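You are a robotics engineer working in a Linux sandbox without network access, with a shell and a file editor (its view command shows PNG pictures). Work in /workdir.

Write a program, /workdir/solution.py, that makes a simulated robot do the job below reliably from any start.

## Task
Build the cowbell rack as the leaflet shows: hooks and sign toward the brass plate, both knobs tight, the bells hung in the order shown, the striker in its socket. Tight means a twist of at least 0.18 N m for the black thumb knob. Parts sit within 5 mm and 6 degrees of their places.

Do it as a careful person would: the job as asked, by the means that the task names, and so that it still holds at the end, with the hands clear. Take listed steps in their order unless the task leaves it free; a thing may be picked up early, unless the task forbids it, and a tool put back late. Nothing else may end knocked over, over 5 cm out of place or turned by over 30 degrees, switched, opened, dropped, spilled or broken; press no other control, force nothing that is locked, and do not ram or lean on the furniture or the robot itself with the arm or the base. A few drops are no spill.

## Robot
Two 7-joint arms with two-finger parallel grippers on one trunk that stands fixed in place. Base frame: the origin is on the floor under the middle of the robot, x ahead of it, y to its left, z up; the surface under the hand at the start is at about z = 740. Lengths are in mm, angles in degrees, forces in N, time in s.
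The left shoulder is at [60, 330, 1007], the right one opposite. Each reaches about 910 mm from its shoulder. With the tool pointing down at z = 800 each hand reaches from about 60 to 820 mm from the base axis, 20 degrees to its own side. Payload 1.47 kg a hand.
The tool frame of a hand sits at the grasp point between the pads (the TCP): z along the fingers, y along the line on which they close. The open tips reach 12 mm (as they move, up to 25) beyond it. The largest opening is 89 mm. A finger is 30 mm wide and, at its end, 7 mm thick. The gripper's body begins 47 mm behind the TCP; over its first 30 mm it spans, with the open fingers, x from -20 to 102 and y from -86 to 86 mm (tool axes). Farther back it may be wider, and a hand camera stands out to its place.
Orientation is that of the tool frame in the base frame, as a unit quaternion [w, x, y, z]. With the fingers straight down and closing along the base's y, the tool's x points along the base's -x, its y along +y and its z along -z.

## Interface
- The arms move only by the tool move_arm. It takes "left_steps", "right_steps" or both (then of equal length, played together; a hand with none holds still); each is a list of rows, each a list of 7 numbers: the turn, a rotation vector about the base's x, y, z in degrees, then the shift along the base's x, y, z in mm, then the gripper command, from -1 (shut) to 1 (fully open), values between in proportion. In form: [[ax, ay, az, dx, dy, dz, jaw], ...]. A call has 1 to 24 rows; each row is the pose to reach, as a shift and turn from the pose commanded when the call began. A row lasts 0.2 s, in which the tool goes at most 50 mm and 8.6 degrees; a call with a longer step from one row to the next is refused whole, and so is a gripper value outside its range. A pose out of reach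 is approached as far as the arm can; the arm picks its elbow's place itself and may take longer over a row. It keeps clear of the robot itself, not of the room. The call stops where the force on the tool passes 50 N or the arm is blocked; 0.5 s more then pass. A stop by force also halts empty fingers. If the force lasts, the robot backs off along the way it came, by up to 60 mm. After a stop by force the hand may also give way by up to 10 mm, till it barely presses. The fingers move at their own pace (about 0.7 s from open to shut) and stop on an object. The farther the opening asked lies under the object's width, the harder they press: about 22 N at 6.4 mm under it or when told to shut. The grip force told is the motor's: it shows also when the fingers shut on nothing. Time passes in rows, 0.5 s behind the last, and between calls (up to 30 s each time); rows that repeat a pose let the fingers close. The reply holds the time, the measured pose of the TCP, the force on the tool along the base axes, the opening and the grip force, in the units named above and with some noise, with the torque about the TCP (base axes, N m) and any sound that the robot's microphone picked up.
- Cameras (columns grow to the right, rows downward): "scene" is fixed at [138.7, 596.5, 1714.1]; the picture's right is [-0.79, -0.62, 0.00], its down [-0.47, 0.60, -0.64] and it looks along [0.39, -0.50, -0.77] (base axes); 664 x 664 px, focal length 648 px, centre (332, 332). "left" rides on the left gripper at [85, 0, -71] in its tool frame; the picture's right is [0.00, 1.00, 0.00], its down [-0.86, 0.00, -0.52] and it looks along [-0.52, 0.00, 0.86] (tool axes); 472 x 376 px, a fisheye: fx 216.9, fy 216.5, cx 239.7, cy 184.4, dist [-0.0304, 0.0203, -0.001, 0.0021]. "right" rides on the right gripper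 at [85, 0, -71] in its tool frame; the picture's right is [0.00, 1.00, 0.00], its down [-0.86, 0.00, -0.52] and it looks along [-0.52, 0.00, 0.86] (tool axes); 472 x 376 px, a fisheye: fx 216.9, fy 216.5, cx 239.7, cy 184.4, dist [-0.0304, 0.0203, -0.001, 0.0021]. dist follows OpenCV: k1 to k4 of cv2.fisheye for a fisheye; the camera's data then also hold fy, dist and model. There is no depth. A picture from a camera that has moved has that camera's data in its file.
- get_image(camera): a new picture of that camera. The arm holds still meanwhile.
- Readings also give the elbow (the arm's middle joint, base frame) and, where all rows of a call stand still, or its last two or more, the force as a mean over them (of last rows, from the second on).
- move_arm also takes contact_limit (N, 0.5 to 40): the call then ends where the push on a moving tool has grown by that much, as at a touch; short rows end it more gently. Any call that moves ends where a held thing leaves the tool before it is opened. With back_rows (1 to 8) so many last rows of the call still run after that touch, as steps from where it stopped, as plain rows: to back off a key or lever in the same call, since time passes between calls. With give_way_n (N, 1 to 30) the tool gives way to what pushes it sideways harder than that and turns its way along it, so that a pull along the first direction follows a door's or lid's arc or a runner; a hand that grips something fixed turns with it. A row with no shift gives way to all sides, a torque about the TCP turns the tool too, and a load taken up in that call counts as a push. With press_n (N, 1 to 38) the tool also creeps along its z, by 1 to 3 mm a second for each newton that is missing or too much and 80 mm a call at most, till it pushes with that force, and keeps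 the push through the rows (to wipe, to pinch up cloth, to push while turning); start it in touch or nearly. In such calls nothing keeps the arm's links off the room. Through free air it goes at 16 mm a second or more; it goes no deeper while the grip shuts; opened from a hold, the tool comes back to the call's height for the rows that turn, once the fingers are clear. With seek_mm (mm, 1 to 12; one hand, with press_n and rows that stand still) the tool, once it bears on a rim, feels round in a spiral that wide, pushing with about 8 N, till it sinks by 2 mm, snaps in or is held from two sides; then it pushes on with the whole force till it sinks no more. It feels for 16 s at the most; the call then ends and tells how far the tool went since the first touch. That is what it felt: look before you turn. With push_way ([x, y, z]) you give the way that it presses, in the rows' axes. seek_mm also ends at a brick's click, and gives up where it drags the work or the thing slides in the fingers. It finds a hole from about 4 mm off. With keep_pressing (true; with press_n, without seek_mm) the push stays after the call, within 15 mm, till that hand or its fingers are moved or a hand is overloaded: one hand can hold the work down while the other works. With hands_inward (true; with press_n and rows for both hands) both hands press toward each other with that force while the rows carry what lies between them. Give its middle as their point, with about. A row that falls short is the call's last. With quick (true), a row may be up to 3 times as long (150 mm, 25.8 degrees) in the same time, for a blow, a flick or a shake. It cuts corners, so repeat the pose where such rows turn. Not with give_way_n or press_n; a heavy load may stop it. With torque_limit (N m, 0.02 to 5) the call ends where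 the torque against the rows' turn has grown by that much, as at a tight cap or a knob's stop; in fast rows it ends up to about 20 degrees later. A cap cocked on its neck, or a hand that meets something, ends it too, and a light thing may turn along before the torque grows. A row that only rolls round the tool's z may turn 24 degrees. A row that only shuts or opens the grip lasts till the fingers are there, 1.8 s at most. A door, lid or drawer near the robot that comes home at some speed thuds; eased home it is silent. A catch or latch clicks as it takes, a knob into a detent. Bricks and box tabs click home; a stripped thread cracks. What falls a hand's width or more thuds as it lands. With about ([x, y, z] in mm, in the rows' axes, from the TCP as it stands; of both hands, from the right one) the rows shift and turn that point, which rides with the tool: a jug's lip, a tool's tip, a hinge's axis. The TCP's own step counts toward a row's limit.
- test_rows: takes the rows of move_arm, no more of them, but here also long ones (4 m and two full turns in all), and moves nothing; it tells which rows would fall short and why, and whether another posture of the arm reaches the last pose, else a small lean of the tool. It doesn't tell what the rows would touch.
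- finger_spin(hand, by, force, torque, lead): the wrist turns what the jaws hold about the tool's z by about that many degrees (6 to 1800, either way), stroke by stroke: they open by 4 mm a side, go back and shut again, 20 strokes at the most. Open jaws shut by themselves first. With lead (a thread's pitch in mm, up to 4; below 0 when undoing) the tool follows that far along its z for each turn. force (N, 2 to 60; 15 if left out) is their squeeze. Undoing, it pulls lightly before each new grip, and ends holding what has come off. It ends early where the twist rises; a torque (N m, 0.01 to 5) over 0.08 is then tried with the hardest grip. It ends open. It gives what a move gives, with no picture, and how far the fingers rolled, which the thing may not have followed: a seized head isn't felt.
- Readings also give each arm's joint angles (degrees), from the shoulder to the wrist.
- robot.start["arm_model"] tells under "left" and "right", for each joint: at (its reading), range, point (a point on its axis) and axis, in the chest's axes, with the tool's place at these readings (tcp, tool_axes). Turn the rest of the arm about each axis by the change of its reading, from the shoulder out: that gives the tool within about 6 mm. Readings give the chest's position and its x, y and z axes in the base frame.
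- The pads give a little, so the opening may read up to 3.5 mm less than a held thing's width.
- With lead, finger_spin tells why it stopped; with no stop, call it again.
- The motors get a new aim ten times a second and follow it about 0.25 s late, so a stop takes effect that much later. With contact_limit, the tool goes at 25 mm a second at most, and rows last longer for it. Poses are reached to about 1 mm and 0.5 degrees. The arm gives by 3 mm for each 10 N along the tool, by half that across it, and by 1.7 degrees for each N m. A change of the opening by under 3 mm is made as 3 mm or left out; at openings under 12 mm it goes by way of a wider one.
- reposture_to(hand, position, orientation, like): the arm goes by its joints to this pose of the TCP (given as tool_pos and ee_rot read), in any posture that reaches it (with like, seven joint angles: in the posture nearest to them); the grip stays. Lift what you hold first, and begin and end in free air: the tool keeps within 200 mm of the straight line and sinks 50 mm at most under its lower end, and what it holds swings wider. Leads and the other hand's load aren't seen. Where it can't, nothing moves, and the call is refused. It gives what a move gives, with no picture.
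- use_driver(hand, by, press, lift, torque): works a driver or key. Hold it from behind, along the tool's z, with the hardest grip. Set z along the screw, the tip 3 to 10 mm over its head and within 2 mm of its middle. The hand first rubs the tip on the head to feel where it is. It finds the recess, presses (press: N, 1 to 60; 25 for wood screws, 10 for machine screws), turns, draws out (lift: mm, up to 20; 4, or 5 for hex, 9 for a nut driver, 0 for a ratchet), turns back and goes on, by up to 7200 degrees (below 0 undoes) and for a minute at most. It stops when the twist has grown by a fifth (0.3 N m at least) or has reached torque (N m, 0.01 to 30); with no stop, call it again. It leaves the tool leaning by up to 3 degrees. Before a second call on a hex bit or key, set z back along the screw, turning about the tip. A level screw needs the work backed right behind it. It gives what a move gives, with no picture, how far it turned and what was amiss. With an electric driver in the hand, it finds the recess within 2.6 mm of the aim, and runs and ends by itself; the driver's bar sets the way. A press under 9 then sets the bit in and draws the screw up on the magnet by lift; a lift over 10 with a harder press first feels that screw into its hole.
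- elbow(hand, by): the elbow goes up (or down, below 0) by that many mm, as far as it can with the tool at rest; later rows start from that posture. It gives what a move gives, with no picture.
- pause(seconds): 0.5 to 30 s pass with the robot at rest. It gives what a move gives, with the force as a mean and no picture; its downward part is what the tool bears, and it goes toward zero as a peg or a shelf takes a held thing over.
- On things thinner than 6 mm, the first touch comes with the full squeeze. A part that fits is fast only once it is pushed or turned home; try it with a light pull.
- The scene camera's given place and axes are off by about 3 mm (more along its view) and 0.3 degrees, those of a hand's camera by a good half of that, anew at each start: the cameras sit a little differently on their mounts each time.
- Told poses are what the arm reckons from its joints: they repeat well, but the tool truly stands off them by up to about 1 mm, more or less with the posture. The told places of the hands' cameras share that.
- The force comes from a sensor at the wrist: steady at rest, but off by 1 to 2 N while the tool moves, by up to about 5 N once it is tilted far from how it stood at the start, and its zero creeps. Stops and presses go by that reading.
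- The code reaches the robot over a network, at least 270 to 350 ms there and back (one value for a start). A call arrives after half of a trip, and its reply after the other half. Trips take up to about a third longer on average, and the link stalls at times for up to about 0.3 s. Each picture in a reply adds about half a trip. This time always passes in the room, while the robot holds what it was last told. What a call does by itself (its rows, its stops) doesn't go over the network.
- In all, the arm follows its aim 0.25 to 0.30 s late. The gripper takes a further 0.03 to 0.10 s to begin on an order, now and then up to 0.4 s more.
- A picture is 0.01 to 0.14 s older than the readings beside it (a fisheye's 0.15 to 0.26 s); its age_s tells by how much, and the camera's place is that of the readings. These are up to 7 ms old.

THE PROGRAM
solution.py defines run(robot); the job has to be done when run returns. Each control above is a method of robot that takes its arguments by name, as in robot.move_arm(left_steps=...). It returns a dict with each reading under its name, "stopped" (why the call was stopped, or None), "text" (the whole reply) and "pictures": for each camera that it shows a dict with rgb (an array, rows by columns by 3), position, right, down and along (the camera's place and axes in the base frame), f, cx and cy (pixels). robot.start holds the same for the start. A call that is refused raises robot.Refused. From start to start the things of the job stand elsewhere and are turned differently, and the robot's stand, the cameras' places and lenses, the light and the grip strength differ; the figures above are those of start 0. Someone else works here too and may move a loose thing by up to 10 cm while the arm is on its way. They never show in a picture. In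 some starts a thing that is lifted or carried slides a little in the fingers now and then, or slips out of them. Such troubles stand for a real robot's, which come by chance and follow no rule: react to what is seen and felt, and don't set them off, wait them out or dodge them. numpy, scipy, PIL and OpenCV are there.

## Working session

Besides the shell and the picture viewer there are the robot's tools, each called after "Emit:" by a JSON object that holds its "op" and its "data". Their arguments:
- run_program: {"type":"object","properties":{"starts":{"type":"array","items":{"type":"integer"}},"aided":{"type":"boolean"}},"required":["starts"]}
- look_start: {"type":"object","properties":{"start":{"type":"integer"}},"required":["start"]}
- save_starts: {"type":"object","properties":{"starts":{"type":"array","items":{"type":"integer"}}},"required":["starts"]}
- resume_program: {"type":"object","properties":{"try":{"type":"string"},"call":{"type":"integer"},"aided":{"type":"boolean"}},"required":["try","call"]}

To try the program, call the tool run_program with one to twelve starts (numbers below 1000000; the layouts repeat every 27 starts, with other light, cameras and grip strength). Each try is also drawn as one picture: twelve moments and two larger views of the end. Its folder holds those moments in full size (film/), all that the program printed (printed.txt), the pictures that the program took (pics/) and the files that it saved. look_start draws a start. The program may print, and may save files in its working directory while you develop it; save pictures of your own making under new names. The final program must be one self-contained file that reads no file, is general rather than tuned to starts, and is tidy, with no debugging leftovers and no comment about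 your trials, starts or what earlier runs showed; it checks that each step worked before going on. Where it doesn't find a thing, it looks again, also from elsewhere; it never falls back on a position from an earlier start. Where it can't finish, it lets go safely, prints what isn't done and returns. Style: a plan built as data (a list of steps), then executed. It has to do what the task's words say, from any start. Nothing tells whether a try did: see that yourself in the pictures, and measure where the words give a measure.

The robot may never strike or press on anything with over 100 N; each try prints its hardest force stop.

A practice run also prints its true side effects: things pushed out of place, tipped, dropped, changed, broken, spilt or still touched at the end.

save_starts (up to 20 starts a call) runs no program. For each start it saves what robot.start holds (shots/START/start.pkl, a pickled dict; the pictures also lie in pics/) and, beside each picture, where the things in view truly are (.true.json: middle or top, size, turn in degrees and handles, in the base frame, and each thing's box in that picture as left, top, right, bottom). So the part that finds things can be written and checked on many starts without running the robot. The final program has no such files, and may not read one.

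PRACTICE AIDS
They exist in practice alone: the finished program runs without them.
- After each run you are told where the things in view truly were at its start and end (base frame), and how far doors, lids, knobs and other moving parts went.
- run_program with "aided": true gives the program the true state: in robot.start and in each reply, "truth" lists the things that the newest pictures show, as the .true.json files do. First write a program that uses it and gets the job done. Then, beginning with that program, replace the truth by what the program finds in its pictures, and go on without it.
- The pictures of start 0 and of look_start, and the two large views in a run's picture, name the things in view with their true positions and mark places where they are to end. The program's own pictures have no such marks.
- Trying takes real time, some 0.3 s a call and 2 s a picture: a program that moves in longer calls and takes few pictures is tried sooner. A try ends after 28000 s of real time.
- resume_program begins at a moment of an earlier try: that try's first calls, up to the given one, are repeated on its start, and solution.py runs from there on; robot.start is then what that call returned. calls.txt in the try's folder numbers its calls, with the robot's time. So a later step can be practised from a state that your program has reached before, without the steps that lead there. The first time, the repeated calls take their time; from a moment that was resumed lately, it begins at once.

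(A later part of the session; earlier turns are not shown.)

```bash
cd /workdir && cat src/60_arms.py src/80_plan.py src/90_run.py && cat dev/wrap.py
```

```text
# ---------------------------------------------------------------------------------------------------- the arms

class Arms:
    """The robot, moved by poses of its tools."""

    def __init__(self, robot):
        self.robot, self.readings = robot, robot.start
        self.jaws = dict.fromkeys(HANDS, FULL_OPENING)
        self.mounts = {hand: Mount() for hand in HANDS}

    def call(self, control, **arguments):
        """Works a control, and tells why it stopped early, if it did."""
        try:
            self.readings = getattr(self.robot, control)(**arguments)
        except self.robot.Refused as refusal:
            raise Trouble(f'{control} was refused: {refusal}') from None
        return self.readings['stopped'] or ''

    def tool(self, hand):
        w, x, y, z = self.readings[f'{hand}_ee_rot']
        return pose(self.readings[f'{hand}_tool_pos'], Rotation.from_quat((x, y, z, w)).as_matrix())

    def width(self, hand):
        return self.readings[f'{hand}_grip_width']

    def parked(self, hand):
        return max(gap(self.tool(hand), PARK[hand])) < 5

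    def look(self, hand):
        picture = self.robot.get_image(camera=hand)['pictures'][hand]
        return View(picture, self.mounts[hand], [(fingers(round(self.width(hand))), self.tool(hand), 1.0)])

    def play(self, hand, tools, **options):
        """One call that takes the tool through the poses and lets it come to rest."""
        start, tools = self.tool(hand), np.array([*tools, tools[-1], tools[-1]])
        rows = np.c_[turn_of(tools[:, :3, :3] @ start[:3, :3].T), tools[:, :3, 3] - start[:3, 3],
                     np.full(len(tools), min(2 * self.jaws[hand] / FULL_OPENING - 1, 1))]
        stopped = self.call('move_arm', **{f'{hand}_steps': rows.tolist()}, **options)
        if 'left the tool' in stopped:
            raise Trouble(f'a part slipped out of the {hand} hand')
        return stopped

    def way(self, hand, goal):
        """The tool's stance and its change on the shortest way to a pose."""
        start = stance_of(hand, self.tool(hand))
        change = stance_of(hand, goal) - start
        change[3] = wrap(change[3])
        return start, change

    def move(self, hand, goal, exact=False):
        """Moves straight through free air, setting off and arriving softly."""
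        for _ in range(3 if exact else 1):
            distance, angle = gap(self.tool(hand), goal)
            if distance < 0.35 and angle < 0.2:
                break
            start, change = self.way(hand, goal)
            count = 1 + int(max(length(change[:3]) / 28, (abs(change[3]) + length(change[4:])) / 5))
            shares = (1 - np.cos(np.arange(1, count + 1) * np.pi / count)) / 2
            if self.play(hand, tools_at(start + shares[:, None] * change)):
                raise Trouble(f'the {hand} arm was stopped on its way')
        distance, angle = gap(self.tool(hand), goal)
        if distance > 5 or angle > 3:
            raise Trouble(f'the {hand} arm fell short')

    def travel(self, hand, stances):
        for start, end in zip(stances, stances[1:]):
            change = end - start
            count = 1 + int(max(length(change[:3]) / 560, (abs(change[3]) + length(change[4:])) / 98))
            for stance in np.linspace(start, end, count + 1)[1:]:
                self.move(hand, tools_at(stance))

    def feel(self, hand, goal, limit):
        """Moves slowly toward a pose until the tool meets so many newtons; tells how far it stays from it."""
        start, change = self.way(hand, goal)
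        count = min(1 + int(length(change[:3]) / 4), 22)
        self.play(hand, tools_at(np.linspace(start, start + change, count + 1)[1:]), contact_limit=limit)
        return gap(self.tool(hand), goal)[0]

    def seek(self, hand, force):
        """Presses down and feels round for a hole."""
        self.play(hand, [self.tool(hand)], press_n=force, seek_mm=4, push_way=[0, 0, -1])

    def set_jaws(self, hand, opening):
        self.jaws[hand] = opening
        self.play(hand, [self.tool(hand)])

    def straighten(self, hand):
        """Takes the arm, which is high up and free, to its parking pose with the elbow up and nothing wound."""
        x, y, z, w = Rotation.from_matrix(PARK[hand][:3, :3]).as_quat()
        self.call('reposture_to', hand=hand, position=PARK[hand][:3, 3].tolist(), orientation=[w, x, y, z],
                  like=[-24, -35, 0, 130, 0, 85, -24])

    def wound(self, hand):
        """Whether the arm has drifted far from its plain posture."""
        joints = self.readings[f'{hand}_joint angles']
        return max(abs(joints[0]), abs(joints[2]), abs(joints[4])) > 100
# ---------------------------------------------------------------------------------------------------- the plan

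@dataclass(eq=False)
class Step:
    """A part, its place on the part that bears it, the shifts that lead away from there, and how it is fixed."""
    part: str
    bearer: str
    place: tuple
    way: tuple
    fixing: str = 'seat'
    studs: tuple = ()

    def station(self, things):
        frame = things[self.bearer] @ pose(self.place)
        if self.studs and set(self.studs) <= set(things):
            a, b = (carry(things[post], (0, 0, POST_HEIGHT + 20)) for post in self.studs)
            if length((a + b) / 2 - frame[:3, 3] - 20 * UP) < 8:
                frame = standing(*(a + b)[:2] / 2, frame[2, 3], bearing((b - a) * np.sign((b - a) @ frame[:3, 0])))
        return Station(frame, np.array(self.way, float) @ frame[:3, :3].T,
                       spun=self.fixing == 'screw')


def hanging(bell, hook):
    top = KINDS[bell].shape.corners[:, 2].max()
    return Step(bell, 'beam', (HOOKS_X[hook], -37, 15.5 - top), ((0, 0, 13), (0, -42, 13)), 'hang')


PLAN = [
    Step('first post', 'base', (-POST_X, POST_Y, PLATE), ((0, 0, 48),)),
    Step('second post', 'base', (POST_X, POST_Y, PLATE), ((0, 0, 48),)),
    Step('beam', 'base', (0, POST_Y, PLATE + POST_HEIGHT), ((0, 0, 42),), studs=('first post', 'second post')),
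    Step('first knob', 'beam', (-POST_X, 0, BEAM_HEIGHT), ((0, 0, 32),), 'screw'),
    Step('second knob', 'beam', (POST_X, 0, BEAM_HEIGHT), ((0, 0, 32),), 'screw'),
    Step('sign', 'beam', (0, 0, BEAM_HEIGHT), ((0, 0, 26), (0, 38, 26))),
    hanging('red bell', 0),
    hanging('yellow bell', 1),
    hanging('green bell', 2),
    hanging('white bell', 3),
    Step('striker', 'base', (*STRIKER_AT, PLATE), ((0, 0, 46),)),
]
def run(robot):
    job = Job(robot)
    try:
        job.survey()
        job.draw_base_near()
        job.fetch_early()
        for step in PLAN:
            job.build(step)
        job.review()
    except Trouble as trouble:
        print('Not done:', ', '.join(step.part for step in PLAN if step.part not in job.built), '-', trouble)
    job.withdraw()
"""Development harness: logs what the program does to log.txt, and saves views."""
import sol,time,pickle,traceback,numpy as np,cv2,functools
from sol import *
from data import truth_of,draw
np.set_printoptions(suppress=True,precision=1,linewidth=200)
CAP=650;LOG=None;T0=time.time();JOB=[None];N=[0,0];TRUTH={};REC=[]
def log(*a):
    global LOG
    if LOG is None: LOG=open('log.txt','w')
    print(f'[{N[0]} {time.time()-T0:.0f}s]',*a,file=LOG,flush=True)
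def P(F): return f'{F[:3,3]} {turn_of(F)}'
class Spy:
    def __init__(s,r): s.r=r;s.start=r.start;s.Refused=r.Refused
    def __getattr__(s,k):
        def f(**a):
            if N[0]>CAP: raise RuntimeError('cap')
            out=getattr(s.r,k)(**a);N[0]+=1
            if k=='get_image': s.truth=out.get('truth');REC.append(dict(call=N[0],hand=a['camera'],pic=out['pictures'][a['camera']],truth=s.truth));return out
            h=a.get('hand') or ('left' if 'left_steps' in a else 'right');o={k:v for k,v in a.items() if 'steps' not in k and k not in('hand','position','orientation','like')}
            if o or out['stopped'] or out.get('heard') or k!='move_arm':
                log('   ',k,h,o,np.array(out[h+'_tool_pos']),'F',out[h+'_wrist_force'],'w',out[h+'_grip_width'],(out['stopped'] or '')[:150],out.get('heard') or '',{k:v for k,v in out.items() if not k.startswith(('left','right','chest')) and k not in('t','text','stopped','pictures','truth','heard')} or '')
            return out
        return f
def patch(obj,name,after=None,before=None):
    f=getattr(obj,name)
    @functools.wraps(f)
    def g(*a,**k):
        if before: before(*a,**k)
        r=f(*a,**k)
        if after: after(r,*a,**k)
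        return r
    setattr(obj,name,g)
def tr(name,F):
    t=getattr(JOB[0].arms.robot,'truth',None)
    if not t: return ''
    key=name.split()[0] if 'bell' in name else name.split()[-1]
    c=[x for x in t if key in x['name'].split()]
    if not c: return ''
    m=carry(F,KINDS[name].shape.middle);x=min(c,key=lambda x:length(m-x['centre']))
    return f"| truth d{np.array(x['centre'])-m} yaw {x['yaw']} tilt {x['tilt']}"
def looked(v,arms,hand):
    j=JOB[0];REC[-1].update(tool=arms.tool(hand),width=arms.width(hand),mount=v.mount.error.copy(),things=dict(j.things),hold=j.hold and (j.hold.name,j.hold.grasp.frame),table=j.scene.table)
def tracked(r,views,guess,things,table):
    d=r[0]@inverse(guess.frame);log('  track',guess.name,len(views),f'{r[1]:.2f}',P(r[0]),'moved',carry(r[0],guess.shape.middle)-carry(guess.frame,guess.shape.middle),turn_of(d),tr(guess.name,r[0]))
    if N[0]>30: cv2.imwrite(f'o{N[0]:03d}_{guess.name.replace(" ","_")}.jpg',np.hstack([draw(v,{**things,guess.name:r[0]},1.5,only=[guess.name]) for v in views[-2:]])[...,::-1])
patch(sol.Arms,'look',looked);patch(sol,'track',tracked)
patch(sol,'search',lambda r,v,n,*a:log('  search',n,len(v),f'{r[1]:.2f}',P(r[0]),tr(n,r[0])))
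patch(sol.Job,'__init__',lambda r,j,rb:JOB.__setitem__(0,j))
patch(sol.Scene,'carry_plan',lambda l,s,n,src,tg,hold=None,doubt=0:log(' plan',n,'held' if hold else '',l.hand,'pinch',l.grasp.pinch.centre,'from',stance_of(l.hand,l.start@l.grasp.frame),'to',stance_of(l.hand,l.end@l.grasp.frame),'' if l.target in tg else 'RELAY'))
patch(sol,'stroke',lambda r,*a:log(' stroke',r[0],stance_of(r[0],r[1]),(r[2]-r[1])[:2,3]))
patch(sol,'slide_goal',lambda r,*a:log('slide',P(r[0]),'->',P(r[-1])))
patch(sol.Job,'build',before=lambda j,s:log('STEP',s.part));patch(sol.Job,'review',before=lambda j:log('STEP review'));patch(sol.Job,'move_aside',before=lambda j,n,k:log('ASIDE',n))
patch(sol.Job,'find',before=lambda j,n:log(' FIND',n))
patch(sol.Arms,'straighten',before=lambda a,h:log(' straighten',h,a.readings[h+'_joint angles']))
patch(sol.Job,'misfit',lambda r,j,s:log(' misfit',s.part,f'{r:.2f}',P(inverse(j.things[s.bearer])@j.things[s.part])))
VIEWS=[None]
patch(sol,'fit',before=lambda v,*a,**k:VIEWS.__setitem__(0,v))
def inspected(r,j,s,v):
    n=s.part;VIEWS[0]=v;log('  inspect',n,r,f'{agreement(VIEWS[0],n,j.things[n],j.things):.2f}',tr(n,j.things[n]))
    cv2.imwrite(f'i{N[0]:03d}_{n.replace(" ","_")}.jpg',np.hstack([draw(v,j.things,1.5,only=[n,s.bearer]) for v in VIEWS[0][-2:]])[...,::-1])
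patch(sol.Job,'bears_out',inspected)
patch(sol.Trouble,'__init__',lambda r,e,*a:log('TROUBLE',*a,[ (np.array(JOB[0].arms.readings[h+'_tool_pos']),JOB[0].arms.readings[h+'_joint angles'],JOB[0].arms.width(h)) for h in HANDS if not JOB[0].arms.parked(h)]))
_route=sol.Scene.route
def route(s,*a):
    try: return _route(s,*a)
    except Trouble:
        pickle.dump((dict(s.things),s.table,a),open(f'route{N[0]}.pkl','wb'));raise
sol.Scene.route=route
def run(robot,fn=None):
    try: (fn or sol.run)(Spy(robot))
    except Exception: log(traceback.format_exc());print('CRASH')
    log('END',JOB[0].built,'t',JOB[0].arms.readings['t'])
    pickle.dump(REC,open('rec.pkl','wb'))
```

```bash
cd /workdir && cat src/70_job.py
```

```text
# ---------------------------------------------------------------------------------------------------- the job

# Where each hand looks from at first: x, y to its own side, and the yaw.
SURVEY = ((490, 370, 70), (670, 280, 0), (620, 80, -60), (460, 110, -130))
IN_HOLDER = {'first post': -60, 'second post': 60, 'striker': 0}


@dataclass(eq=False)
class Hold:
    name: str
    hand: str
    grasp: Grasp


class Job:
    """What is known of the things, and the work on them."""

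    def __init__(self, robot):
        self.arms, self.scene, self.hold = Arms(robot), Scene({}, None), None
        self.begun, self.built, self.doubted, self.failures = set(), set(), set(), 0

    @property
    def things(self):
        """The things' poses, with a held one where the hand has it now."""
        if self.hold:
            self.scene.things[self.hold.name] = self.arms.tool(self.hold.hand) @ inverse(self.hold.grasp.frame)
        return self.scene.things

    # ------------------------------------------------------------------------------------------------ getting about

    def go(self, hand, goal, opening=FULL_OPENING):
        """Brings a hand to a pose, round everything that is known; the other hand is parked first."""
        other = HANDS[hand == 'left']
        if not self.arms.parked(other):
            self.park(other)
        if self.arms.wound(hand) and not self.hold:
            self.park(hand)
        try:
            self.travel(hand, goal, opening)
        except Trouble:
            self.scene.dead_ends += [] if self.lost() else [(hand, goal)]
            raise

    def travel(self, hand, goal, opening):
        start, width = self.arms.tool(hand), round(self.arms.width(hand))
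        if self.hold:
            stances = self.scene.route(hand, start, goal, width, self.hold.name, inverse(self.hold.grasp.frame))
        else:
            stances = self.scene.route(hand, start, goal, max(width, 4))
        self.arms.travel(hand, stances)
        if not self.hold and abs(opening - self.arms.jaws[hand]) > 1:
            self.arms.set_jaws(hand, opening)

    def park(self, hand):
        self.travel(hand, PARK[hand], FULL_OPENING)
        if self.arms.wound(hand):
            self.arms.straighten(hand)

    # ------------------------------------------------------------------------------------------------ looking

    def survey(self):
        """Looks over the whole table from high up, and finds everything on it."""
        views = []
        for hand in HANDS:
            tool = self.arms.tool(hand)
            self.arms.play(hand, [shifted(tool, UP * share * max(1050 - tool[2, 3], 0)) for share in (0.3, 0.7, 1)])
            self.arms.straighten(hand)
        for hand in HANDS:
            for x, y, yaw in SURVEY:
                tool = pose((x, y * SIDE[hand], 995), tool_axes(yaw * SIDE[hand]) @ turn((0, 25, 0)))
                self.arms.travel(hand, [stance_of(hand, self.arms.tool(hand)), stance_of(hand, tool)])
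                views.append(self.arms.look(hand))
            self.arms.travel(hand, [stance_of(hand, frame) for frame in (self.arms.tool(hand), PARK[hand])])
        self.scene.table = table_bounds(views)
        for name in KINDS:
            self.things[name], score = self.spot(views, name)
            self.doubted |= {name} if score < LIKELY - 0.05 else set()
            if name in ('base', 'beam', 'second knob'):
                guesses = [Guess(*thing) for thing in without(self.things, 'leaflet', *self.doubted).items()]
                for mount in self.arms.mounts.values():
                    mount.forget()
                self.things.update(zip((guess.name for guess in guesses), fit(views, guesses, self.things, True)))
        self.doubted = {name for name, frame in self.things.items() if agreement(views, name, frame, self.things) < SURE}

    def spot(self, views, name):
        """A thing's likeliest pose in the views, and how sure it is: where it belongs, or else anywhere."""
        others, best = without(self.things, name, *self.doubted), (None, -1.0)
        for station in self.berths(name):
            found = track(views, Guess(name, station.frame), others, self.scene.table)
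            best = max(best, found, key=lambda option: option[1])
        if best[1] < SURE:
            best = max(best, search(views, name, others, self.scene.table), key=lambda option: option[1])
        return best

    def berths(self, name):
        """The stations in the holder and on the rack that the thing may be in."""
        berths = [step.station(self.things) for step in PLAN if step.part == name and name in self.begun]
        if name in IN_HOLDER:
            berths.append(Station(self.things['holder'] @ pose((IN_HOLDER[name], 0, 12)), 45 * UP[None]))
        return berths

    def view_of(self, point, distance, views=(), subject=None, eyes=()):
        """A picture of a point, from another side than the given views and eyes."""
        tools, eyes = {hand: self.arms.tool(hand) for hand in HANDS}, [*eyes, *(view.frame[:3, 3] for view in views)]
        for hand, tool in self.scene.vantages(point, distance, tools, eyes, subject)[:4]:
            with suppress(Trouble):
                self.go(hand, tool)
                return [self.arms.look(hand)]
        return []

    def find(self, name):
        """Finds a thing that is not where it was thought to be: near there first, then all over the table."""
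        middle, (depth, width) = self.scene.table.mean(0), np.ptp(self.scene.table, axis=0)
        sweep = [(*(middle + (x * depth, y * width)), TABLE) for y in (0.36, 0.12, -0.12, -0.36) for x in (-0.3, 0)]
        views, point = [], carry(self.things[name], KINDS[name].shape.core) * (1, 1, 0) + (TABLE + 30) * UP
        for stage in range(4):
            for _ in range(2):
                views += self.view_of(point, 280 if stage == 0 else 200, views, name)
            for spot in sweep if stage == 2 else ():
                views += self.view_of(np.array(spot), 330)
            frame, score = self.spot(views, name) if views else (self.things[name], 0)
            point = carry(frame, KINDS[name].shape.core)
            if score > (SURE, SURE - 0.05, SURE - 0.05, LIKELY)[stage]:
                self.settle(name, frame)
                return
        raise Trouble(f'the {name} is not to be found')

    def settle(self, name, frame):
        """Notes a thing's new pose; what is built on the base goes with it."""
        if name == 'base':
            change = frame @ inverse(self.things[name])
            self.things.update({part: change @ self.things[part] for part in self.built})
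        self.things[name] = frame
        self.doubted.discard(name)

    def measure(self, views, name, freedom=RESTING):
        """Measures a thing that should be near its known pose."""
        frame, score = track(views, Guess(name, self.things[name], freedom), self.things, self.scene.table)
        if score < LIKELY:
            self.doubted.add(name)
            raise Trouble(f'the {name} is not where it was')
        self.settle(name, frame)

    def measure_hold(self, bearer=None):
        """Measures how the held thing sits in the fingers, and with it the thing that is to bear it."""
        name, hand, grasp = self.hold.name, self.hold.hand, self.hold.grasp
        views = [self.arms.look(hand)]
        anchor = pose(carry(self.things[name], grasp.pinch.centre), self.arms.tool(hand)[:3, :3])
        guess = Guess(name, self.things[name], PINCHED, anchor)
        frame, score = track(views, guess, self.things, self.scene.table)
        if score > LIKELY - 0.1:
            self.hold.grasp = replace(grasp, frame=inverse(frame) @ self.arms.tool(hand))
        if bearer:
            self.measure(views, bearer, LEVEL)

    # ------------------------------------------------------------------------------------------------ handling

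    def plan(self, name, targets):
        frame, kind = self.things[name], KINDS[name]
        ways = [berth.way for berth in self.berths(name) if gap(kind.twin_near(frame, berth.frame), berth.frame)[0] < 15]
        source = Station(frame, ways[0] if ways else 30 * UP[None])
        hold = self.hold and (self.hold.hand, self.hold.grasp)
        return source, self.scene.carry_plan(name, source, targets, hold, 25.0 * self.failures)

    def take(self, name, targets):
        """Picks a thing up with a grasp that suits its way to the targets."""
        source, leg = self.plan(name, targets)
        hand, grasp, pinch = leg.hand, leg.grasp, leg.grasp.pinch
        self.things[name] = leg.start
        self.go(hand, backed(leg.start @ grasp.frame, grasp.back), pinch.opening)
        self.measure([self.arms.look(hand)], name)
        distance, angle = gap(self.things[name], leg.start)
        if distance > 8 or angle > 12:
            raise Trouble(f'the {name} has moved')
        tool = self.things[name] @ grasp.frame
        self.arms.move(hand, backed(tool, grasp.back))
        if self.arms.feel(hand, tool, 5) < 3:
            self.arms.set_jaws(hand, 0)
        if not -5 - pinch.taper < self.arms.width(hand) - pinch.width < 3:
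            self.doubted.add(name)
            self.let_go(hand, grasp)
            raise Trouble(f'the fingers missed the {name}')
        self.hold = Hold(name, hand, grasp)
        for shift in source.way:
            self.arms.move(hand, shifted(tool, shift))
        self.measure_hold()

    def let_go(self, hand, grasp):
        self.scene.things, self.hold = self.things, None
        self.arms.set_jaws(hand, grasp.pinch.opening)
        self.arms.move(hand, backed(self.arms.tool(hand), grasp.back))

    def put(self, targets, step=None):
        """Carries the held thing on and leaves it; tells whether that was at a target."""
        name, hand = self.hold.name, self.hold.hand
        leg = self.plan(name, targets)[1]
        step, station, frame = step if leg.target in targets else None, leg.target, leg.end
        self.go(hand, shifted(frame, station.way[-1]) @ self.hold.grasp.frame)
        for _ in range(3):
            self.measure_hold(step and step.bearer)
            frame = KINDS[name].twin_near(step.station(self.things).frame, frame) if step else frame
            hover = shifted(frame, station.way[-1]) @ self.hold.grasp.frame
            distance, angle = gap(hover, self.arms.tool(hand))
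            if distance > 12 or angle > 6:
                raise Trouble(f'the {name} has slid in the fingers')
            self.arms.move(hand, hover, exact=True)
            if distance < 2.5 and angle < 1.5:
                break
        tool, grasp = frame @ self.hold.grasp.frame, self.hold.grasp
        if not getattr(self, step.fixing if step else 'stand')(hand, tool, station.way):
            for shift in station.way:
                self.arms.move(hand, shifted(tool, shift))
            raise Trouble(f'the {name} does not go into its place')
        self.let_go(hand, grasp)
        if not step:
            self.measure([self.arms.look(hand)], name)
        return leg.target in targets

    def stand(self, hand, tool, way):
        return self.arms.feel(hand, shifted(tool, -3 * UP), 3) < 7

    def seat(self, hand, tool, way):
        self.arms.move(hand, shifted(tool, way[0]), exact=True)
        if self.arms.feel(hand, shifted(tool, -4 * UP), 6) > 7:
            self.arms.seek(hand, 10)
        return self.arms.tool(hand)[2, 3] < tool[2, 3] + 3

    def hang(self, hand, tool, way):
        return self.arms.feel(hand, shifted(tool, way[0]), 3) < 2 and self.arms.feel(hand, tool, 3) < 4

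    def screw(self, hand, tool, way):
        if self.arms.feel(hand, tool, 4) > 7.7:
            self.arms.seek(hand, 6)
        if self.arms.tool(hand)[2, 3] > tool[2, 3] + 7.7:
            return False
        for _ in range(6):
            if 'torque asked for' in self.arms.call('finger_spin', hand=hand, by=1080, force=20, torque=0.25, lead=1):
                break
        return True

    # ------------------------------------------------------------------------------------------------ the steps

    def persist(self, work):
        """Repeats a piece of work until it tells that it is done, mending what goes wrong."""
        self.failures = 0
        for _ in range(16):
            try:
                for name in KINDS:
                    if name in self.doubted and not self.hold:
                        self.find(name)
                if work():
                    return
            except Trouble:
                self.failures += 1
                self.recover()
                if self.failures > 7:
                    raise
        raise Trouble('the work makes no headway')

    def lost(self):
        """Whether the hand has lost what it held."""
        hold = self.hold
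        return hold and self.arms.width(hold.hand) < hold.grasp.pinch.width - hold.grasp.pinch.taper - 5

    def recover(self):
        hold = self.hold
        if self.lost():
            self.scene.things, self.hold = self.things, None
            self.things[hold.name] = shifted(self.things[hold.name], (TABLE - self.things[hold.name][2, 3]) * UP)
            self.doubted.add(hold.name)

    def bring(self, name, targets, step=None):
        if not self.hold:
            self.take(name, targets)
        return self.put(targets, step)

    def misfit(self, step):
        """How far a part is from its place, as a share of what is allowed."""
        goal, kind = step.station(self.things).frame, KINDS[step.part]
        frame = kind.twin_near(self.things[step.part], goal)
        tilt = angle_between(frame[:3, 2], goal[:3, 2]) if kind.folds == ROUND else gap(frame, goal)[1]
        apart = carry(frame, kind.shape.core) - carry(goal, kind.shape.core)
        return max(length(apart) / 4, tilt / 5, abs(apart[2]) / 2.5)

    def rack_ends(self):
        """Places from which the rack shows end on."""
        return carry(self.things['base'], [(-250, 0, 350), (250, 0, 350)])

    def bears_out(self, step, views):
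        """Whether the views show a part in its place; if so, it is measured together with what bears it."""
        guesses = [Guess(step.part, self.things[step.part], SEATED), Guess(step.bearer, self.things[step.bearer], LEVEL)]
        frame, bearer = fit(views, guesses, self.things, reach=3)
        if agreement(views, step.part, frame, self.things) < SURE - 0.05:
            return False
        self.settle(step.bearer, bearer)
        self.settle(step.part, frame)
        return self.misfit(step) < 1

    def inspect(self, step, views):
        """Tells whether a part is in its place, from as many sides as it takes."""
        point = carry(self.things[step.part], KINDS[step.part].shape.middle)
        for _ in range(2):
            views = views + self.view_of(point, 170, views, step.part, self.rack_ends())
            if len(views) > 1 and self.bears_out(step, views[-2:]):
                return True
        self.measure(views, step.part, LOOSE)
        return self.misfit(step) < 1

    def build(self, step, views=()):
        """Puts a part in its place, unless the views show that it is there."""
        views = list(views)

        def work():
            if step.part in self.begun and not self.hold and self.misfit(step) < 4:
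                seen, views[:] = views[:], []
                if self.inspect(step, seen):
                    return True
            self.begun.add(step.part)
            self.built.discard(step.part)
            views.clear()
            if self.bring(step.part, [step.station(self.things)], step):
                views.append(self.arms.look(min(HANDS, key=self.arms.parked)))

        self.persist(work)
        self.built.add(step.part)

    def review(self):
        """Looks the finished rack over, and mends what has been upset."""
        views = []
        for x in (-70, 70):
            views += self.view_of(carry(self.things['base'], (x, -15, 140)), 260, views, eyes=self.rack_ends())
        with suppress(Trouble):
            self.measure(views, 'base')
        for step in PLAN:
            if not self.bears_out(step, views):
                self.build(step)

    def move_aside(self, name, keep_out):
        targets = self.scene.relays(name, keep_out)
        if not targets:
            raise Trouble(f'there is no room for the {name}')
        while not self.bring(name, targets):
            pass

    def draw_base_near(self):
        """Slides the base toward the robot if the hands cannot reach all of the rack, and makes room for that."""
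        self.persist(lambda: True)
        if buildable(self.scene, self.things['base']):
            return
        way, shape = slide_goal(self.scene), KINDS['base'].shape
        swept = np.vstack([carry(frame, ring(210, 77, 50)) for frame in way])
        boxes = (way[:, None] @ shape.boxes[0], shape.boxes[1])

        def work():
            for name in [self.hold.name] if self.hold else (step.part for step in PLAN):
                if self.hold or clearance(boxes, boxes_of([(KINDS[name].shape, self.things[name])])).min() < 10:
                    return self.move_aside(name, swept)
            return buildable(self.scene, self.things['base']) or self.pull(way[-1])

        self.persist(work)

    def fetch_early(self):
        """Moves the parts that the rack would shut in to where they stay within reach."""
        around = carry(self.things['base'], ring(230, 130, 50))
        for name in list(hemmed_in(self.scene)):
            self.persist(lambda: self.move_aside(name, np.vstack([around, around + (500, 0, 0)])) or True)

    def withdraw(self):
        """Puts down what is still held, and takes the hands out of the way."""
        with suppress(Trouble):
            if self.hold:
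                self.put(self.scene.relays(self.hold.name))
        with suppress(Trouble):
            self.recover()
            if self.hold:
                tool = self.arms.tool(self.hold.hand)
                self.arms.feel(self.hold.hand, shifted(tool, (TABLE - tool[2, 3]) * UP), 3)
                self.let_go(self.hold.hand, self.hold.grasp)
        for hand in HANDS:
            with suppress(Trouble):
                self.park(hand)

    def pull(self, goal):
        hand, first, last = stroke(self.scene, goal)
        before = self.things['base']
        self.go(hand, shifted(first, 45 * UP), 0)
        self.measure([self.arms.look(hand)], 'base')
        if gap(before, self.things['base'])[0] > 2.5:
            return
        self.doubted.add('base')
        if self.arms.feel(hand, first, 5) < 3:
            self.arms.feel(hand, last, 25)
        pull = self.arms.tool(hand)[:3, 3] - first[:3, 3]
        self.arms.move(hand, shifted(self.arms.tool(hand), -5 * unit(pull)))
        self.arms.move(hand, shifted(self.arms.tool(hand), 45 * UP))
        travel = max(length(pull) - 5, 0)
        self.things['base'] = pulled(before, *((travel, 0) if carry(inverse(before), first[:3, 3])[0] < 0 else (0, travel)), 0)
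```

```bash
cd /workdir && cat src/50_planning.py src/55_sliding.py
```

```text
# ---------------------------------------------------------------------------------------------------- planning

PARK = {hand: pose((330, 450 * SIDE[hand], 1070), tool_axes(0)) for hand in HANDS}
WAY_HEIGHT, RELAY_COST = TABLE + 95, 130.0
STANCE_SCALE = np.array([1, 1, 1, 2.5, 3, 3])

# Where on the pads a pinch may lie, along the tool's x and z, and what that costs.
PAD_SPOTS = ((0, 10, 0), (0, 18.5, 8), (-7, 18.5, 25), (7, 18.5, 25), (-9, 21, 60), (9, 21, 60))


@dataclass(eq=False)
class Grasp:
    """A way to hold a thing: the tool's pose in its frame, and how far the fingers must back off to clear it."""
    frame: np.ndarray
    pinch: Pinch
    back: float
    cost: float = 0.0


@dataclass(eq=False)
class Station:
    """A pose at which a thing is taken or left, the shifts by which it comes clear, and if it is spun there."""
    frame: np.ndarray
    way: np.ndarray
    cost: float = 0.0
    spun: bool = False


@dataclass(eq=False)
class Leg:
    """One carry, between poses of the thing that are twins of the stations'."""
    hand: str
    grasp: Grasp
    start: np.ndarray
    end: np.ndarray
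    target: Station


@lru_cache(maxsize=None)
def grasps_of(kind):
    grasps, boxes = [], kind.shape.boxes
    for pinch in kind.pinches:
        options = []
        for side, angle, (aside, depth, cost) in product((1, -1), range(0, 360, 10), PAD_SPOTS):
            y = side * np.eye(3)[pinch.axis]
            z = turn(angle * y) @ np.roll(y, 1)
            frame = pose(pinch.centre, np.c_[np.cross(y, z), y, z]) @ pose((-aside, 0, -depth))
            points = carry(inverse(frame), kind.shape.edges[0])
            back = 37 - points[abs(points[:, 0]) < 28, 2].min(initial=0)
            options.append(Grasp(frame, pinch, back, pinch.cost + cost))
        frames, halves = gripper(pinch.opening, pinch.width + 6).boxes
        room = clearance((np.array([grasp.frame for grasp in options])[:, None] @ frames, halves), boxes)
        grasps += [grasp for grasp, free in zip(options, room > 2.5) if free and grasp.back < 125]
    return grasps


def cheapest_chain(costs, grasp_costs, station_costs, targets):
    """The cheapest carries from the first station to a target, as (from, to, grasp), and their cost."""
    best, chains = np.r_[0, np.full(len(costs) - 1, np.inf)], [[]] * len(costs)
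    for _ in range(4):
        taken = best[:, None] + costs
        origins, totals = taken.argmin(0), taken.min(0) + grasp_costs + costs + station_costs[:, None]
        chains = [chains[origins[g]] + [(origins[g], to, g)] if totals[to, g] < best[to] else chains[to]
                  for to, g in enumerate(totals.argmin(1))]
        best = np.minimum(best, totals.min(1))
    end = 1 + np.argmin(best[1:1 + targets])
    return chains[end], best[end]


class Scene:
    """The things' poses and the table's bounds, and what a hand can do among them while the other is parked."""

    def __init__(self, things, table):
        self.things, self.table, self.dead_ends = things, table, []
        self.random = np.random.default_rng(0)

    def obstacles(self, hand, *leave_out):
        middle, (depth, width) = self.table.mean(0), np.ptp(self.table, axis=0) / 2
        room = [box(None, depth + 10, width + 10, TABLE - 60, TABLE, middle)]
        room += [box(None, depth + 150, 50, TABLE, TABLE + 300, middle + (0, side * (width + 80))) for side in (-1, 1)]
        room += [box(None, 90, 90, TABLE, TABLE + 300, shoulder(arm)) for arm in HANDS]
        things = [(KINDS[name].shape, frame) for name, frame in without(self.things, *leave_out).items()]
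        frames, halves = boxes_of([(Shape(room), np.eye(4)), *things])
        idle = HANDS[hand == 'left']
        arm, arm_halves = Postures(idle, PARK[idle][None]).boxes(gripper(FULL_OPENING))
        return np.concatenate([frames, arm[0]]), np.concatenate([halves, arm_halves + 25])

    def grasp_costs(self, hand, name, grasps, station, check=True):
        """What each grasp costs at a station, with the twin that suits it best; `check` looks for collisions too."""
        tools = (station.frame @ KINDS[name].twins)[:, None] @ np.array([grasp.frame for grasp in grasps])
        costs = np.full(tools.shape[:2], np.inf)
        centred = np.array([length(grasp.frame[:2, 3]) < 2 and grasp.frame[2, 2] < -0.997 for grasp in grasps])
        twin, index = np.nonzero((-tools[..., 2, 2] > np.cos(np.radians(MOST_LEAN))) & (centred | (not station.spun)))
        tools, backs = tools[twin, index], np.array([grasp.back for grasp in grasps])[index]
        stops = np.stack([tools, backed(tools, backs), *(shifted(tools, shift) for shift in station.way)])
        postures = Postures(hand, stops.reshape(-1, 4, 4))
        strain = np.where(postures.slack() > 0, postures.strain(), np.inf).reshape(stops.shape[:2]).max(0)
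        for dead_end in (tool for arm, tool in self.dead_ends if arm == hand):
            strain += 150 * np.any(length(((stops - dead_end) @ np.diag([60, 60, 60, 1])), (-2, -1)) < 40, 0)
        obstacles = self.obstacles(hand, name) if check else None
        for pinch in KINDS[name].pinches if check else ():
            chosen = np.isfinite(strain) & np.array([grasp.pinch is pinch for grasp in grasps])[index]
            shape = gripper(pinch.opening, pinch.width)
            room = clearance(Postures(hand, stops[:, chosen].reshape(-1, 4, 4)).boxes(shape), obstacles, 14)
            room = room.reshape(len(stops), -1).min(0)
            overhead = clearance(Postures(hand, shifted(stops[1, chosen], 45 * UP)).boxes(shape), obstacles, 14)
            strain[chosen] += np.where(room > 2, 2.5 * (14 - room) + 3 * (14 - overhead), np.inf)
        costs[twin, index] = strain
        return costs.min(0), costs.argmin(0)

    def efforts(self, name, station, check=True):
        """What it costs each hand, the nearer one first, to hold a thing at a station in the best way."""
        grasps = grasps_of(KINDS[name])
        for hand in sorted(HANDS, key=lambda hand: -SIDE[hand] * station.frame[1, 3]):
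            yield np.min(self.grasp_costs(hand, name, grasps, station, check)[0] + [grasp.cost for grasp in grasps])

    def stages(self):
        """Each step with its station, and the scene as it will be when the step begins."""
        things = dict(self.things)
        for step in PLAN:
            station = step.station(things)
            yield step, station, Scene(dict(things), self.table)
            things[step.part] = station.frame

    def carry_plan(self, name, source, targets, hold=None, doubt=0.0):
        """The first leg of the best way to bring a thing to a target, if need be by putting it down in between.

        `hold` is the hand and the grasp, if it is held already; `doubt` shuffles the choice after a failure.
        """
        kind = KINDS[name]
        grasps = grasps_of(kind) + ([hold[1]] if hold else [])
        own = np.tile([grasp.cost for grasp in grasps], 2) + self.random.uniform(0, doubt, 2 * len(grasps))
        stations, known, checked = [source, *targets], {}, set()
        if hold:
            for arm, hand in enumerate(HANDS):
                held = (np.arange(len(grasps)) == len(grasps) - 1) & (hand == hold[0])
                known[0, arm] = np.where(held, 0, np.inf), np.zeros(len(grasps), int)
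            checked = set(known)
        for relayed in (False, True):
            stations += self.relays(name) if relayed else []
            for i, arm in product(range(len(stations)), range(2)):
                if (i, arm) not in known:
                    known[i, arm] = self.grasp_costs(HANDS[arm], name, grasps, stations[i], False)
            extra = np.array([station.cost for station in stations]) + self.random.uniform(0, doubt, len(stations))
            while True:
                costs = np.array([np.r_[known[i, 0][0], known[i, 1][0]] for i in range(len(stations))])
                chain, total = cheapest_chain(costs, own, extra, len(targets))
                unchecked = {(i, g // len(grasps)) for *ends, g in chain for i in ends} - checked
                for i, arm in unchecked:
                    known[i, arm] = self.grasp_costs(HANDS[arm], name, grasps, stations[i])
                checked |= unchecked
                if not unchecked:
                    break
            if chain and (relayed or total < RELAY_COST + 60):
                arm, g = divmod(chain[0][2], len(grasps))
                ends = [stations[i].frame @ kind.twins[known[i, arm][1][g]] for i in chain[0][:2]]
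                return Leg(HANDS[arm], grasps[g], *ends, stations[chain[0][1]])
        raise Trouble(f'no hand can bring the {name} to its place')

    def relays(self, name, keep_out=None):
        """Good places to put a thing down at, on the table or on the base, but not on the points to keep out of."""
        kind, cells = KINDS[name], grid(self.table, 5)
        size = len(np.unique(cells[:, 1])), len(np.unique(cells[:, 0]))
        solids = [carry(frame, np.vstack(rings)) for other, frame in without(self.things, name).items()
                  for _, *rings in KINDS[other].shape.solids] + ([] if keep_out is None else [keep_out])
        levels = {TABLE: inside(self.table, cells) > 20}
        if keep_out is None and 'base' in self.things:
            levels[TABLE + PLATE - 0.8] = inside(PLATE_BOUNDS, carry(inverse(self.things['base']), cells)) > 0
        rooms = []
        for level, free in levels.items():
            free = np.uint8(free).reshape(size)
            for solid in solids:
                if solid[:, 2].max() > level + 0.6:
                    cv2.fillConvexPoly(free, cv2.convexHull(np.int32(np.rint((solid[:, :2] - self.table[0]) / 5))), 0)
            rooms.append(5 * cv2.distanceTransform(free, cv2.DIST_L2, 5))
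        spots = np.concatenate([cells[::3] * (1, 1, 0) + level * UP for level in levels])
        far = [(length((spots - shoulder(hand))[:, :2]) - 600).clip(0) for hand in HANDS]
        near = 0.03 * length(spots - self.things[name][:3, 3]) + 0.3 * (450 - spots[:, 0]).clip(0)
        stations = []
        for rest in kind.rests[:kind.stands]:
            for yaw in np.arange(0, 360 / kind.folds if abs(rest[2, 2]) > 0.99 else 360, 30 - 15 * (name == 'beam')):
                frame = standing(0, 0, 0, yaw) @ rest
                outline = carry(frame, kind.shape.edges[0][::len(kind.shape.edges[0]) // 60])
                pixels = (cells[::3, None, :2] + outline[:, :2] - self.table[0]) / 5
                room = np.concatenate([View.pick(image, pixels).min(1) for image in rooms])
                crowded = np.where(room > 12, (55 - room).clip(0), np.inf)
                for best in {np.argmin(crowded + near + 0.4 * reach) for reach in (*far, sum(far))}:
                    if np.isfinite(crowded[best]):
                        stations.append(Station(shifted(frame, spots[best]), 30 * UP[None], RELAY_COST + crowded[best]))
        return stations

    def route(self, hand, start, goal, opening, held=None, grip=None):
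        """Stances by way of which the tool goes from one pose to another, up first and clear of everything."""
        obstacles, shape = self.obstacles(hand, held), gripper(opening)
        load = held and boxes_of([(KINDS[held].shape, grip)])
        ends = np.array([stance_of(hand, start), stance_of(hand, goal)])

        def margins(stances):
            postures = Postures(hand, tools_at(stances))
            frames, halves = boxes = postures.boxes(shape, load)
            lowest = (frames[..., 2, 3] - dot(abs(frames[..., 2, :3]), halves)).min(1)
            return np.c_[clearance(boxes, obstacles), postures.slack(), lowest - WAY_HEIGHT]

        def free(stances, room):
            away = (stances[:, None] - ends) * STANCE_SCALE
            gains = np.dstack([0.15 * length(away), 0.05 * length(away), 2 * length(away[..., :2]).clip(35) - 70])
            return np.all(margins(stances) >= (at_ends - 2 + gains).min(1).clip(None, (room, 0, 0)), 1)

        at_ends = margins(ends)
        raised = [np.r_[end[:3] + rise * UP + inward * unit((shoulder(hand) - end[:3]) * (1, 1, 0)), end[3:]]
                  for end in ends for rise in (35, 70, 120, 190) for inward in (0, 30)]
        for count, spread, room in ((30, 0.6, 18), (90, 1.2, 18), (90, 0.4, 8), (120, 1, 5)):
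            loose = ends[0] + self.random.uniform(-0.2, 1.2, (6 * count, 1)).clip(0, 1) * (ends[1] - ends[0])
            loose += self.random.normal(size=loose.shape) * spread * np.array([100, 100, 0, 50, 15, 15])
            loose[:, 2] = self.random.uniform(WAY_HEIGHT, 1150, len(loose))
            nodes = np.vstack([raised, loose])
            nodes = np.vstack([ends, nodes[free(nodes, room)][:count + len(raised)]])
            lengths, tried = length((nodes[:, None] - nodes) * STANCE_SCALE) + 60, set()
            while True:
                before = dijkstra(lengths, indices=1, return_predecessors=True)[1]
                path = [0]
                while path[-1] > 1 or len(path) == 1:
                    path.append(before[path[-1]])
                if path[-1] < 0:
                    break
                for a, b in set(zip(path, path[1:])) - tried:
                    tried.add((a, b))
                    if not free(np.linspace(nodes[a], nodes[b], int(lengths[a, b] / 10)), room).all():
                        lengths[a, b] = lengths[b, a] = np.inf
                if np.isfinite(lengths[path[:-1], path[1:]]).all():
                    return nodes[path]
        raise Trouble(f'the {hand} hand finds no clear way')

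    def vantages(self, point, distance, tools, seen_from, subject=None):
        """Hands and poses, best first, from which a camera sees a point well and not as it was seen before."""
        leans = [(0, 0, 0), *(turn(way * UP)[:, 0] * lean for way in range(0, 360, 45) for lean in (20, 40))]
        axes = np.array([tool_axes(yaw, lean) for yaw in range(0, 360, 20) for lean in leans])
        sights, options = axes @ CAMERA[:3, 2], []
        for (hand, tool), span in product(tools.items(), (distance, 1.3 * distance, 1.7 * distance)):
            eyes = point - span * sights
            postures = Postures(hand, pose(eyes - axes @ CAMERA[:3, 3], axes))
            costs = (0.4 * postures.strain() + abs(angle_between(sights, -UP) - 35) + 60 * span / distance
                     + 0.06 * length(postures.tools[:, :3, 3] - tool[:3, 3]) + 0.1 * length(turn_of(axes @ tool[:3, :3].T))
                     + sum(2 * (55 - angle_between(eyes - point, eye - point)).clip(0) for eye in seen_from)
                     + 25 * (gap(tool, PARK[hand])[0] < 5)
                     + 150 * hidden(point, eyes, screens_of(without(self.things, subject))))
            fine = (postures.slack() > 8) & (postures.tools[:, 2, 3] > TABLE + 70)
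            fine &= clearance(postures.boxes(gripper(FULL_OPENING)), self.obstacles(hand)) >= 25
            options += [(cost, hand, frame) for cost, frame in zip(costs[fine], postures.tools[fine])]
        return [option[1:] for option in sorted(options, key=lambda option: option[0])]
# ---------------------------------------------------------------------------------------------------- sliding the base

def buildable(scene, base):
    """Whether the hands reach every place of the rack with ease if the base stands at this pose."""
    bare = Scene({'base': base, 'leaflet': scene.things['leaflet'], 'holder': scene.things['holder']}, scene.table)
    stages = sorted(bare.stages(), key=lambda stage: not stage[1].spun)
    return all(any(effort < 125 for effort in stage.efforts(step.part, station, check))
               for check in (False, True) for step, station, stage in stages)


def hemmed_in(scene):
    """The loose parts that the rack would make hard to get at."""
    for step, _, stage in scene.stages():
        source = Station(scene.things[step.part], 45 * UP[None])
        if min(stage.efforts(step.part, source)) > max(min(scene.efforts(step.part, source)) + 30, 130):
            yield step.part


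def pulled(base, first, second, drift):
    """The base's pose when its ends have come so far toward the robot, straight across it or drifting aside."""
    way = turn(drift * UP) @ base[:3, 1] * -np.sign(base[0, 1])
    a, b = carry(base, [(-POST_X, 0, 0), (POST_X, 0, 0)]) + np.outer((first, second), way)
    return standing(*(a + b) / 2, bearing(b - a))


def slide_goal(scene):
    """The nearest pose of the base at which the rack can be built, and the poses that it passes on the way."""
    base, shape = scene.things['base'], KINDS['base'].shape
    fixtures = boxes_of([(KINDS[name].shape, scene.things[name]) for name in ('leaflet', 'holder')])
    pulls = [(a, b, drift) for a, b in product(range(0, 300, 15), repeat=2) for drift in (0, -20, 20) if abs(a - b) < 110]
    for a, b, drift in sorted(pulls, key=lambda pull: max(pull[:2]) + 0.5 * min(pull[:2]) + 2 * abs(pull[2])):
        way = np.array([pulled(base, share * (a + 12), share * (b + 12), drift) for share in np.linspace(0, 1, 9)])
        room = clearance((way[:, None] @ shape.boxes[0], shape.boxes[1]), fixtures)
        if (room.min() > min(room[0] - 1, 12) and inside(scene.table, carry(way[-1], shape.corners)).min() > 0
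                and buildable(scene, pulled(base, a, b, drift))):
            return way
    raise Trouble('there is no place in reach for the base')


def stroke(scene, goal):
    """The next pull toward the goal, with shut fingers behind a socket or the plate: hand, first and last pose."""
    base, fingers_at = scene.things['base'], gripper(4).edges[0]
    side = np.sign(base[0, 1])
    behind = side * base[:3, 1]
    ends = np.array([(-POST_X, 0, 0), (POST_X, 0, 0)])
    needs = carry(goal, ends) - carry(base, ends)
    end = np.argmax(needs @ -behind)
    pull = unit(needs[end] * (1, 1, 0)) * min(length(needs[end]), np.ptp(needs @ behind) + 45, 90)
    hooks = (((ends[end, 0], POST_Y + side * 15.3, SOCKET_TOP), PLATE), ((ends[end, 0] * 0.9, side * 62, PLATE), 0))
    options = []
    for hand, (edge, floor), yaw, lean, share in product(HANDS, hooks, range(0, 360, 90), range(0, 56, 5), (1, 0.5)):
        edge = carry(base, edge)
        axes = tool_axes(bearing(behind) + yaw, lean * unit(np.cross(edge - shoulder(hand), UP)))
        points = fingers_at @ axes.T
        height = TABLE + floor + 5 - points[:, 2].min()
        low = points[points[:, 2] + height < edge[2] + 2]
        at = edge + (5 - (low @ behind).min()) * behind - (low @ base[:3, 0]).mean() * base[:3, 0]
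        first = pose((*at[:2], height), axes)
        last = shifted(first, share * pull - 5 * behind)
        postures = Postures(hand, np.array([first, shifted(first, 45 * UP), last, shifted(last, 45 * UP)]))
        if postures.slack().min() > 0:
            boxes = postures.boxes(gripper(4))
            room = min(clearance(boxes, scene.obstacles(hand), 14)[:2].min(),
                       clearance(boxes, scene.obstacles(hand, 'base'), 14).min())
            if room > 2.5:
                options.append((postures.strain().max() + 25 * (yaw % 180 > 0) - 5 * room - 80 * share, hand, first, last))
    if not options:
        raise Trouble('no hand can get behind the base')
    return min(options, key=lambda option: option[0])[1:]
```

```bash
cd /workdir && ls runs/ | tail -12; ls runs/016_start6 | head -20; head -30 runs/016_start6/calls.txt | cut -c1-200; tail -3 runs/016_start6/calls.txt | cut -c1-200; cat dev/recs.py; cat dev/lg.sh
```

```text
014_start4
014_start5
014_start6
014_start7
014_start8
014_start9
015_start6
016_start0
016_start2
016_start3
016_start6
017_start6
calls.txt
film
film.png
i061_first_post.jpg
i083_second_post.jpg
i108_beam.jpg
i137_first_knob.jpg
i162_second_knob.jpg
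i166_second_knob.jpg
i193_sign.jpg
i224_red_bell.jpg
i248_yellow_bell.jpg
i278_green_bell.jpg
i306_white_bell.jpg
i337_striker.jpg
i342_beam.jpg
i342_first_knob.jpg
i342_first_post.jpg
i342_second_knob.jpg
i342_second_post.jpg
1 1.7 s move_arm
2 6.3 s reposture_to
3 8.2 s move_arm
4 11.6 s reposture_to
5 16.9 s move_arm
6 17.2 s get_image
7 20.7 s move_arm
8 24.0 s move_arm
9 24.3 s get_image
10 29.3 s move_arm
11 29.6 s get_image
12 33.1 s move_arm
13 36.4 s move_arm
14 36.7 s get_image
15 41.4 s move_arm
16 45.9 s move_arm
17 50.9 s move_arm
18 51.2 s get_image
19 54.8 s move_arm
20 58.0 s move_arm
21 58.4 s get_image
22 63.5 s move_arm
23 63.8 s get_image
24 67.4 s move_arm
25 70.6 s move_arm
26 70.9 s get_image
27 75.7 s move_arm
28 80.1 s move_arm
29 103.6 s move_arm
30 107.9 s reposture_to
348 1114.5 s move_arm
349 1119.2 s move_arm
350 1120.7 s move_arm
from data import *
def load(run):
    R=pickle.load(open(f'/workdir/runs/{run}/rec.pkl','rb'));return [r for r in R if 'tool' in r]
def view(r,mount=None):
    if mount is None: mount=Mount();mount.error=r['mount']
    return View(r['pic'],mount,[(fingers(round(r['width'])),r['tool'],1.)])
#!/bin/bash
# lg.sh file from-pattern nlines : compact log excerpt
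awk -v p="$2" -v n="$3" 'f||$0~p{f=1; if(c++<n) print}' "$1" | sed -E 's/ +/ /g; s/np.float64//g; s/array//g; s/\[0, 0, 0, 0, 0, 0, 0\]//; s/F \[0, 0, 0\]//' | sed -E 's/stopped in row .*force on the tool changed.*/TOUCH/; s/ [0-9]+s\]/]/; s/contact_limit/cl/; s/move_arm/mv/' | cut -c1-${4:-190}
```

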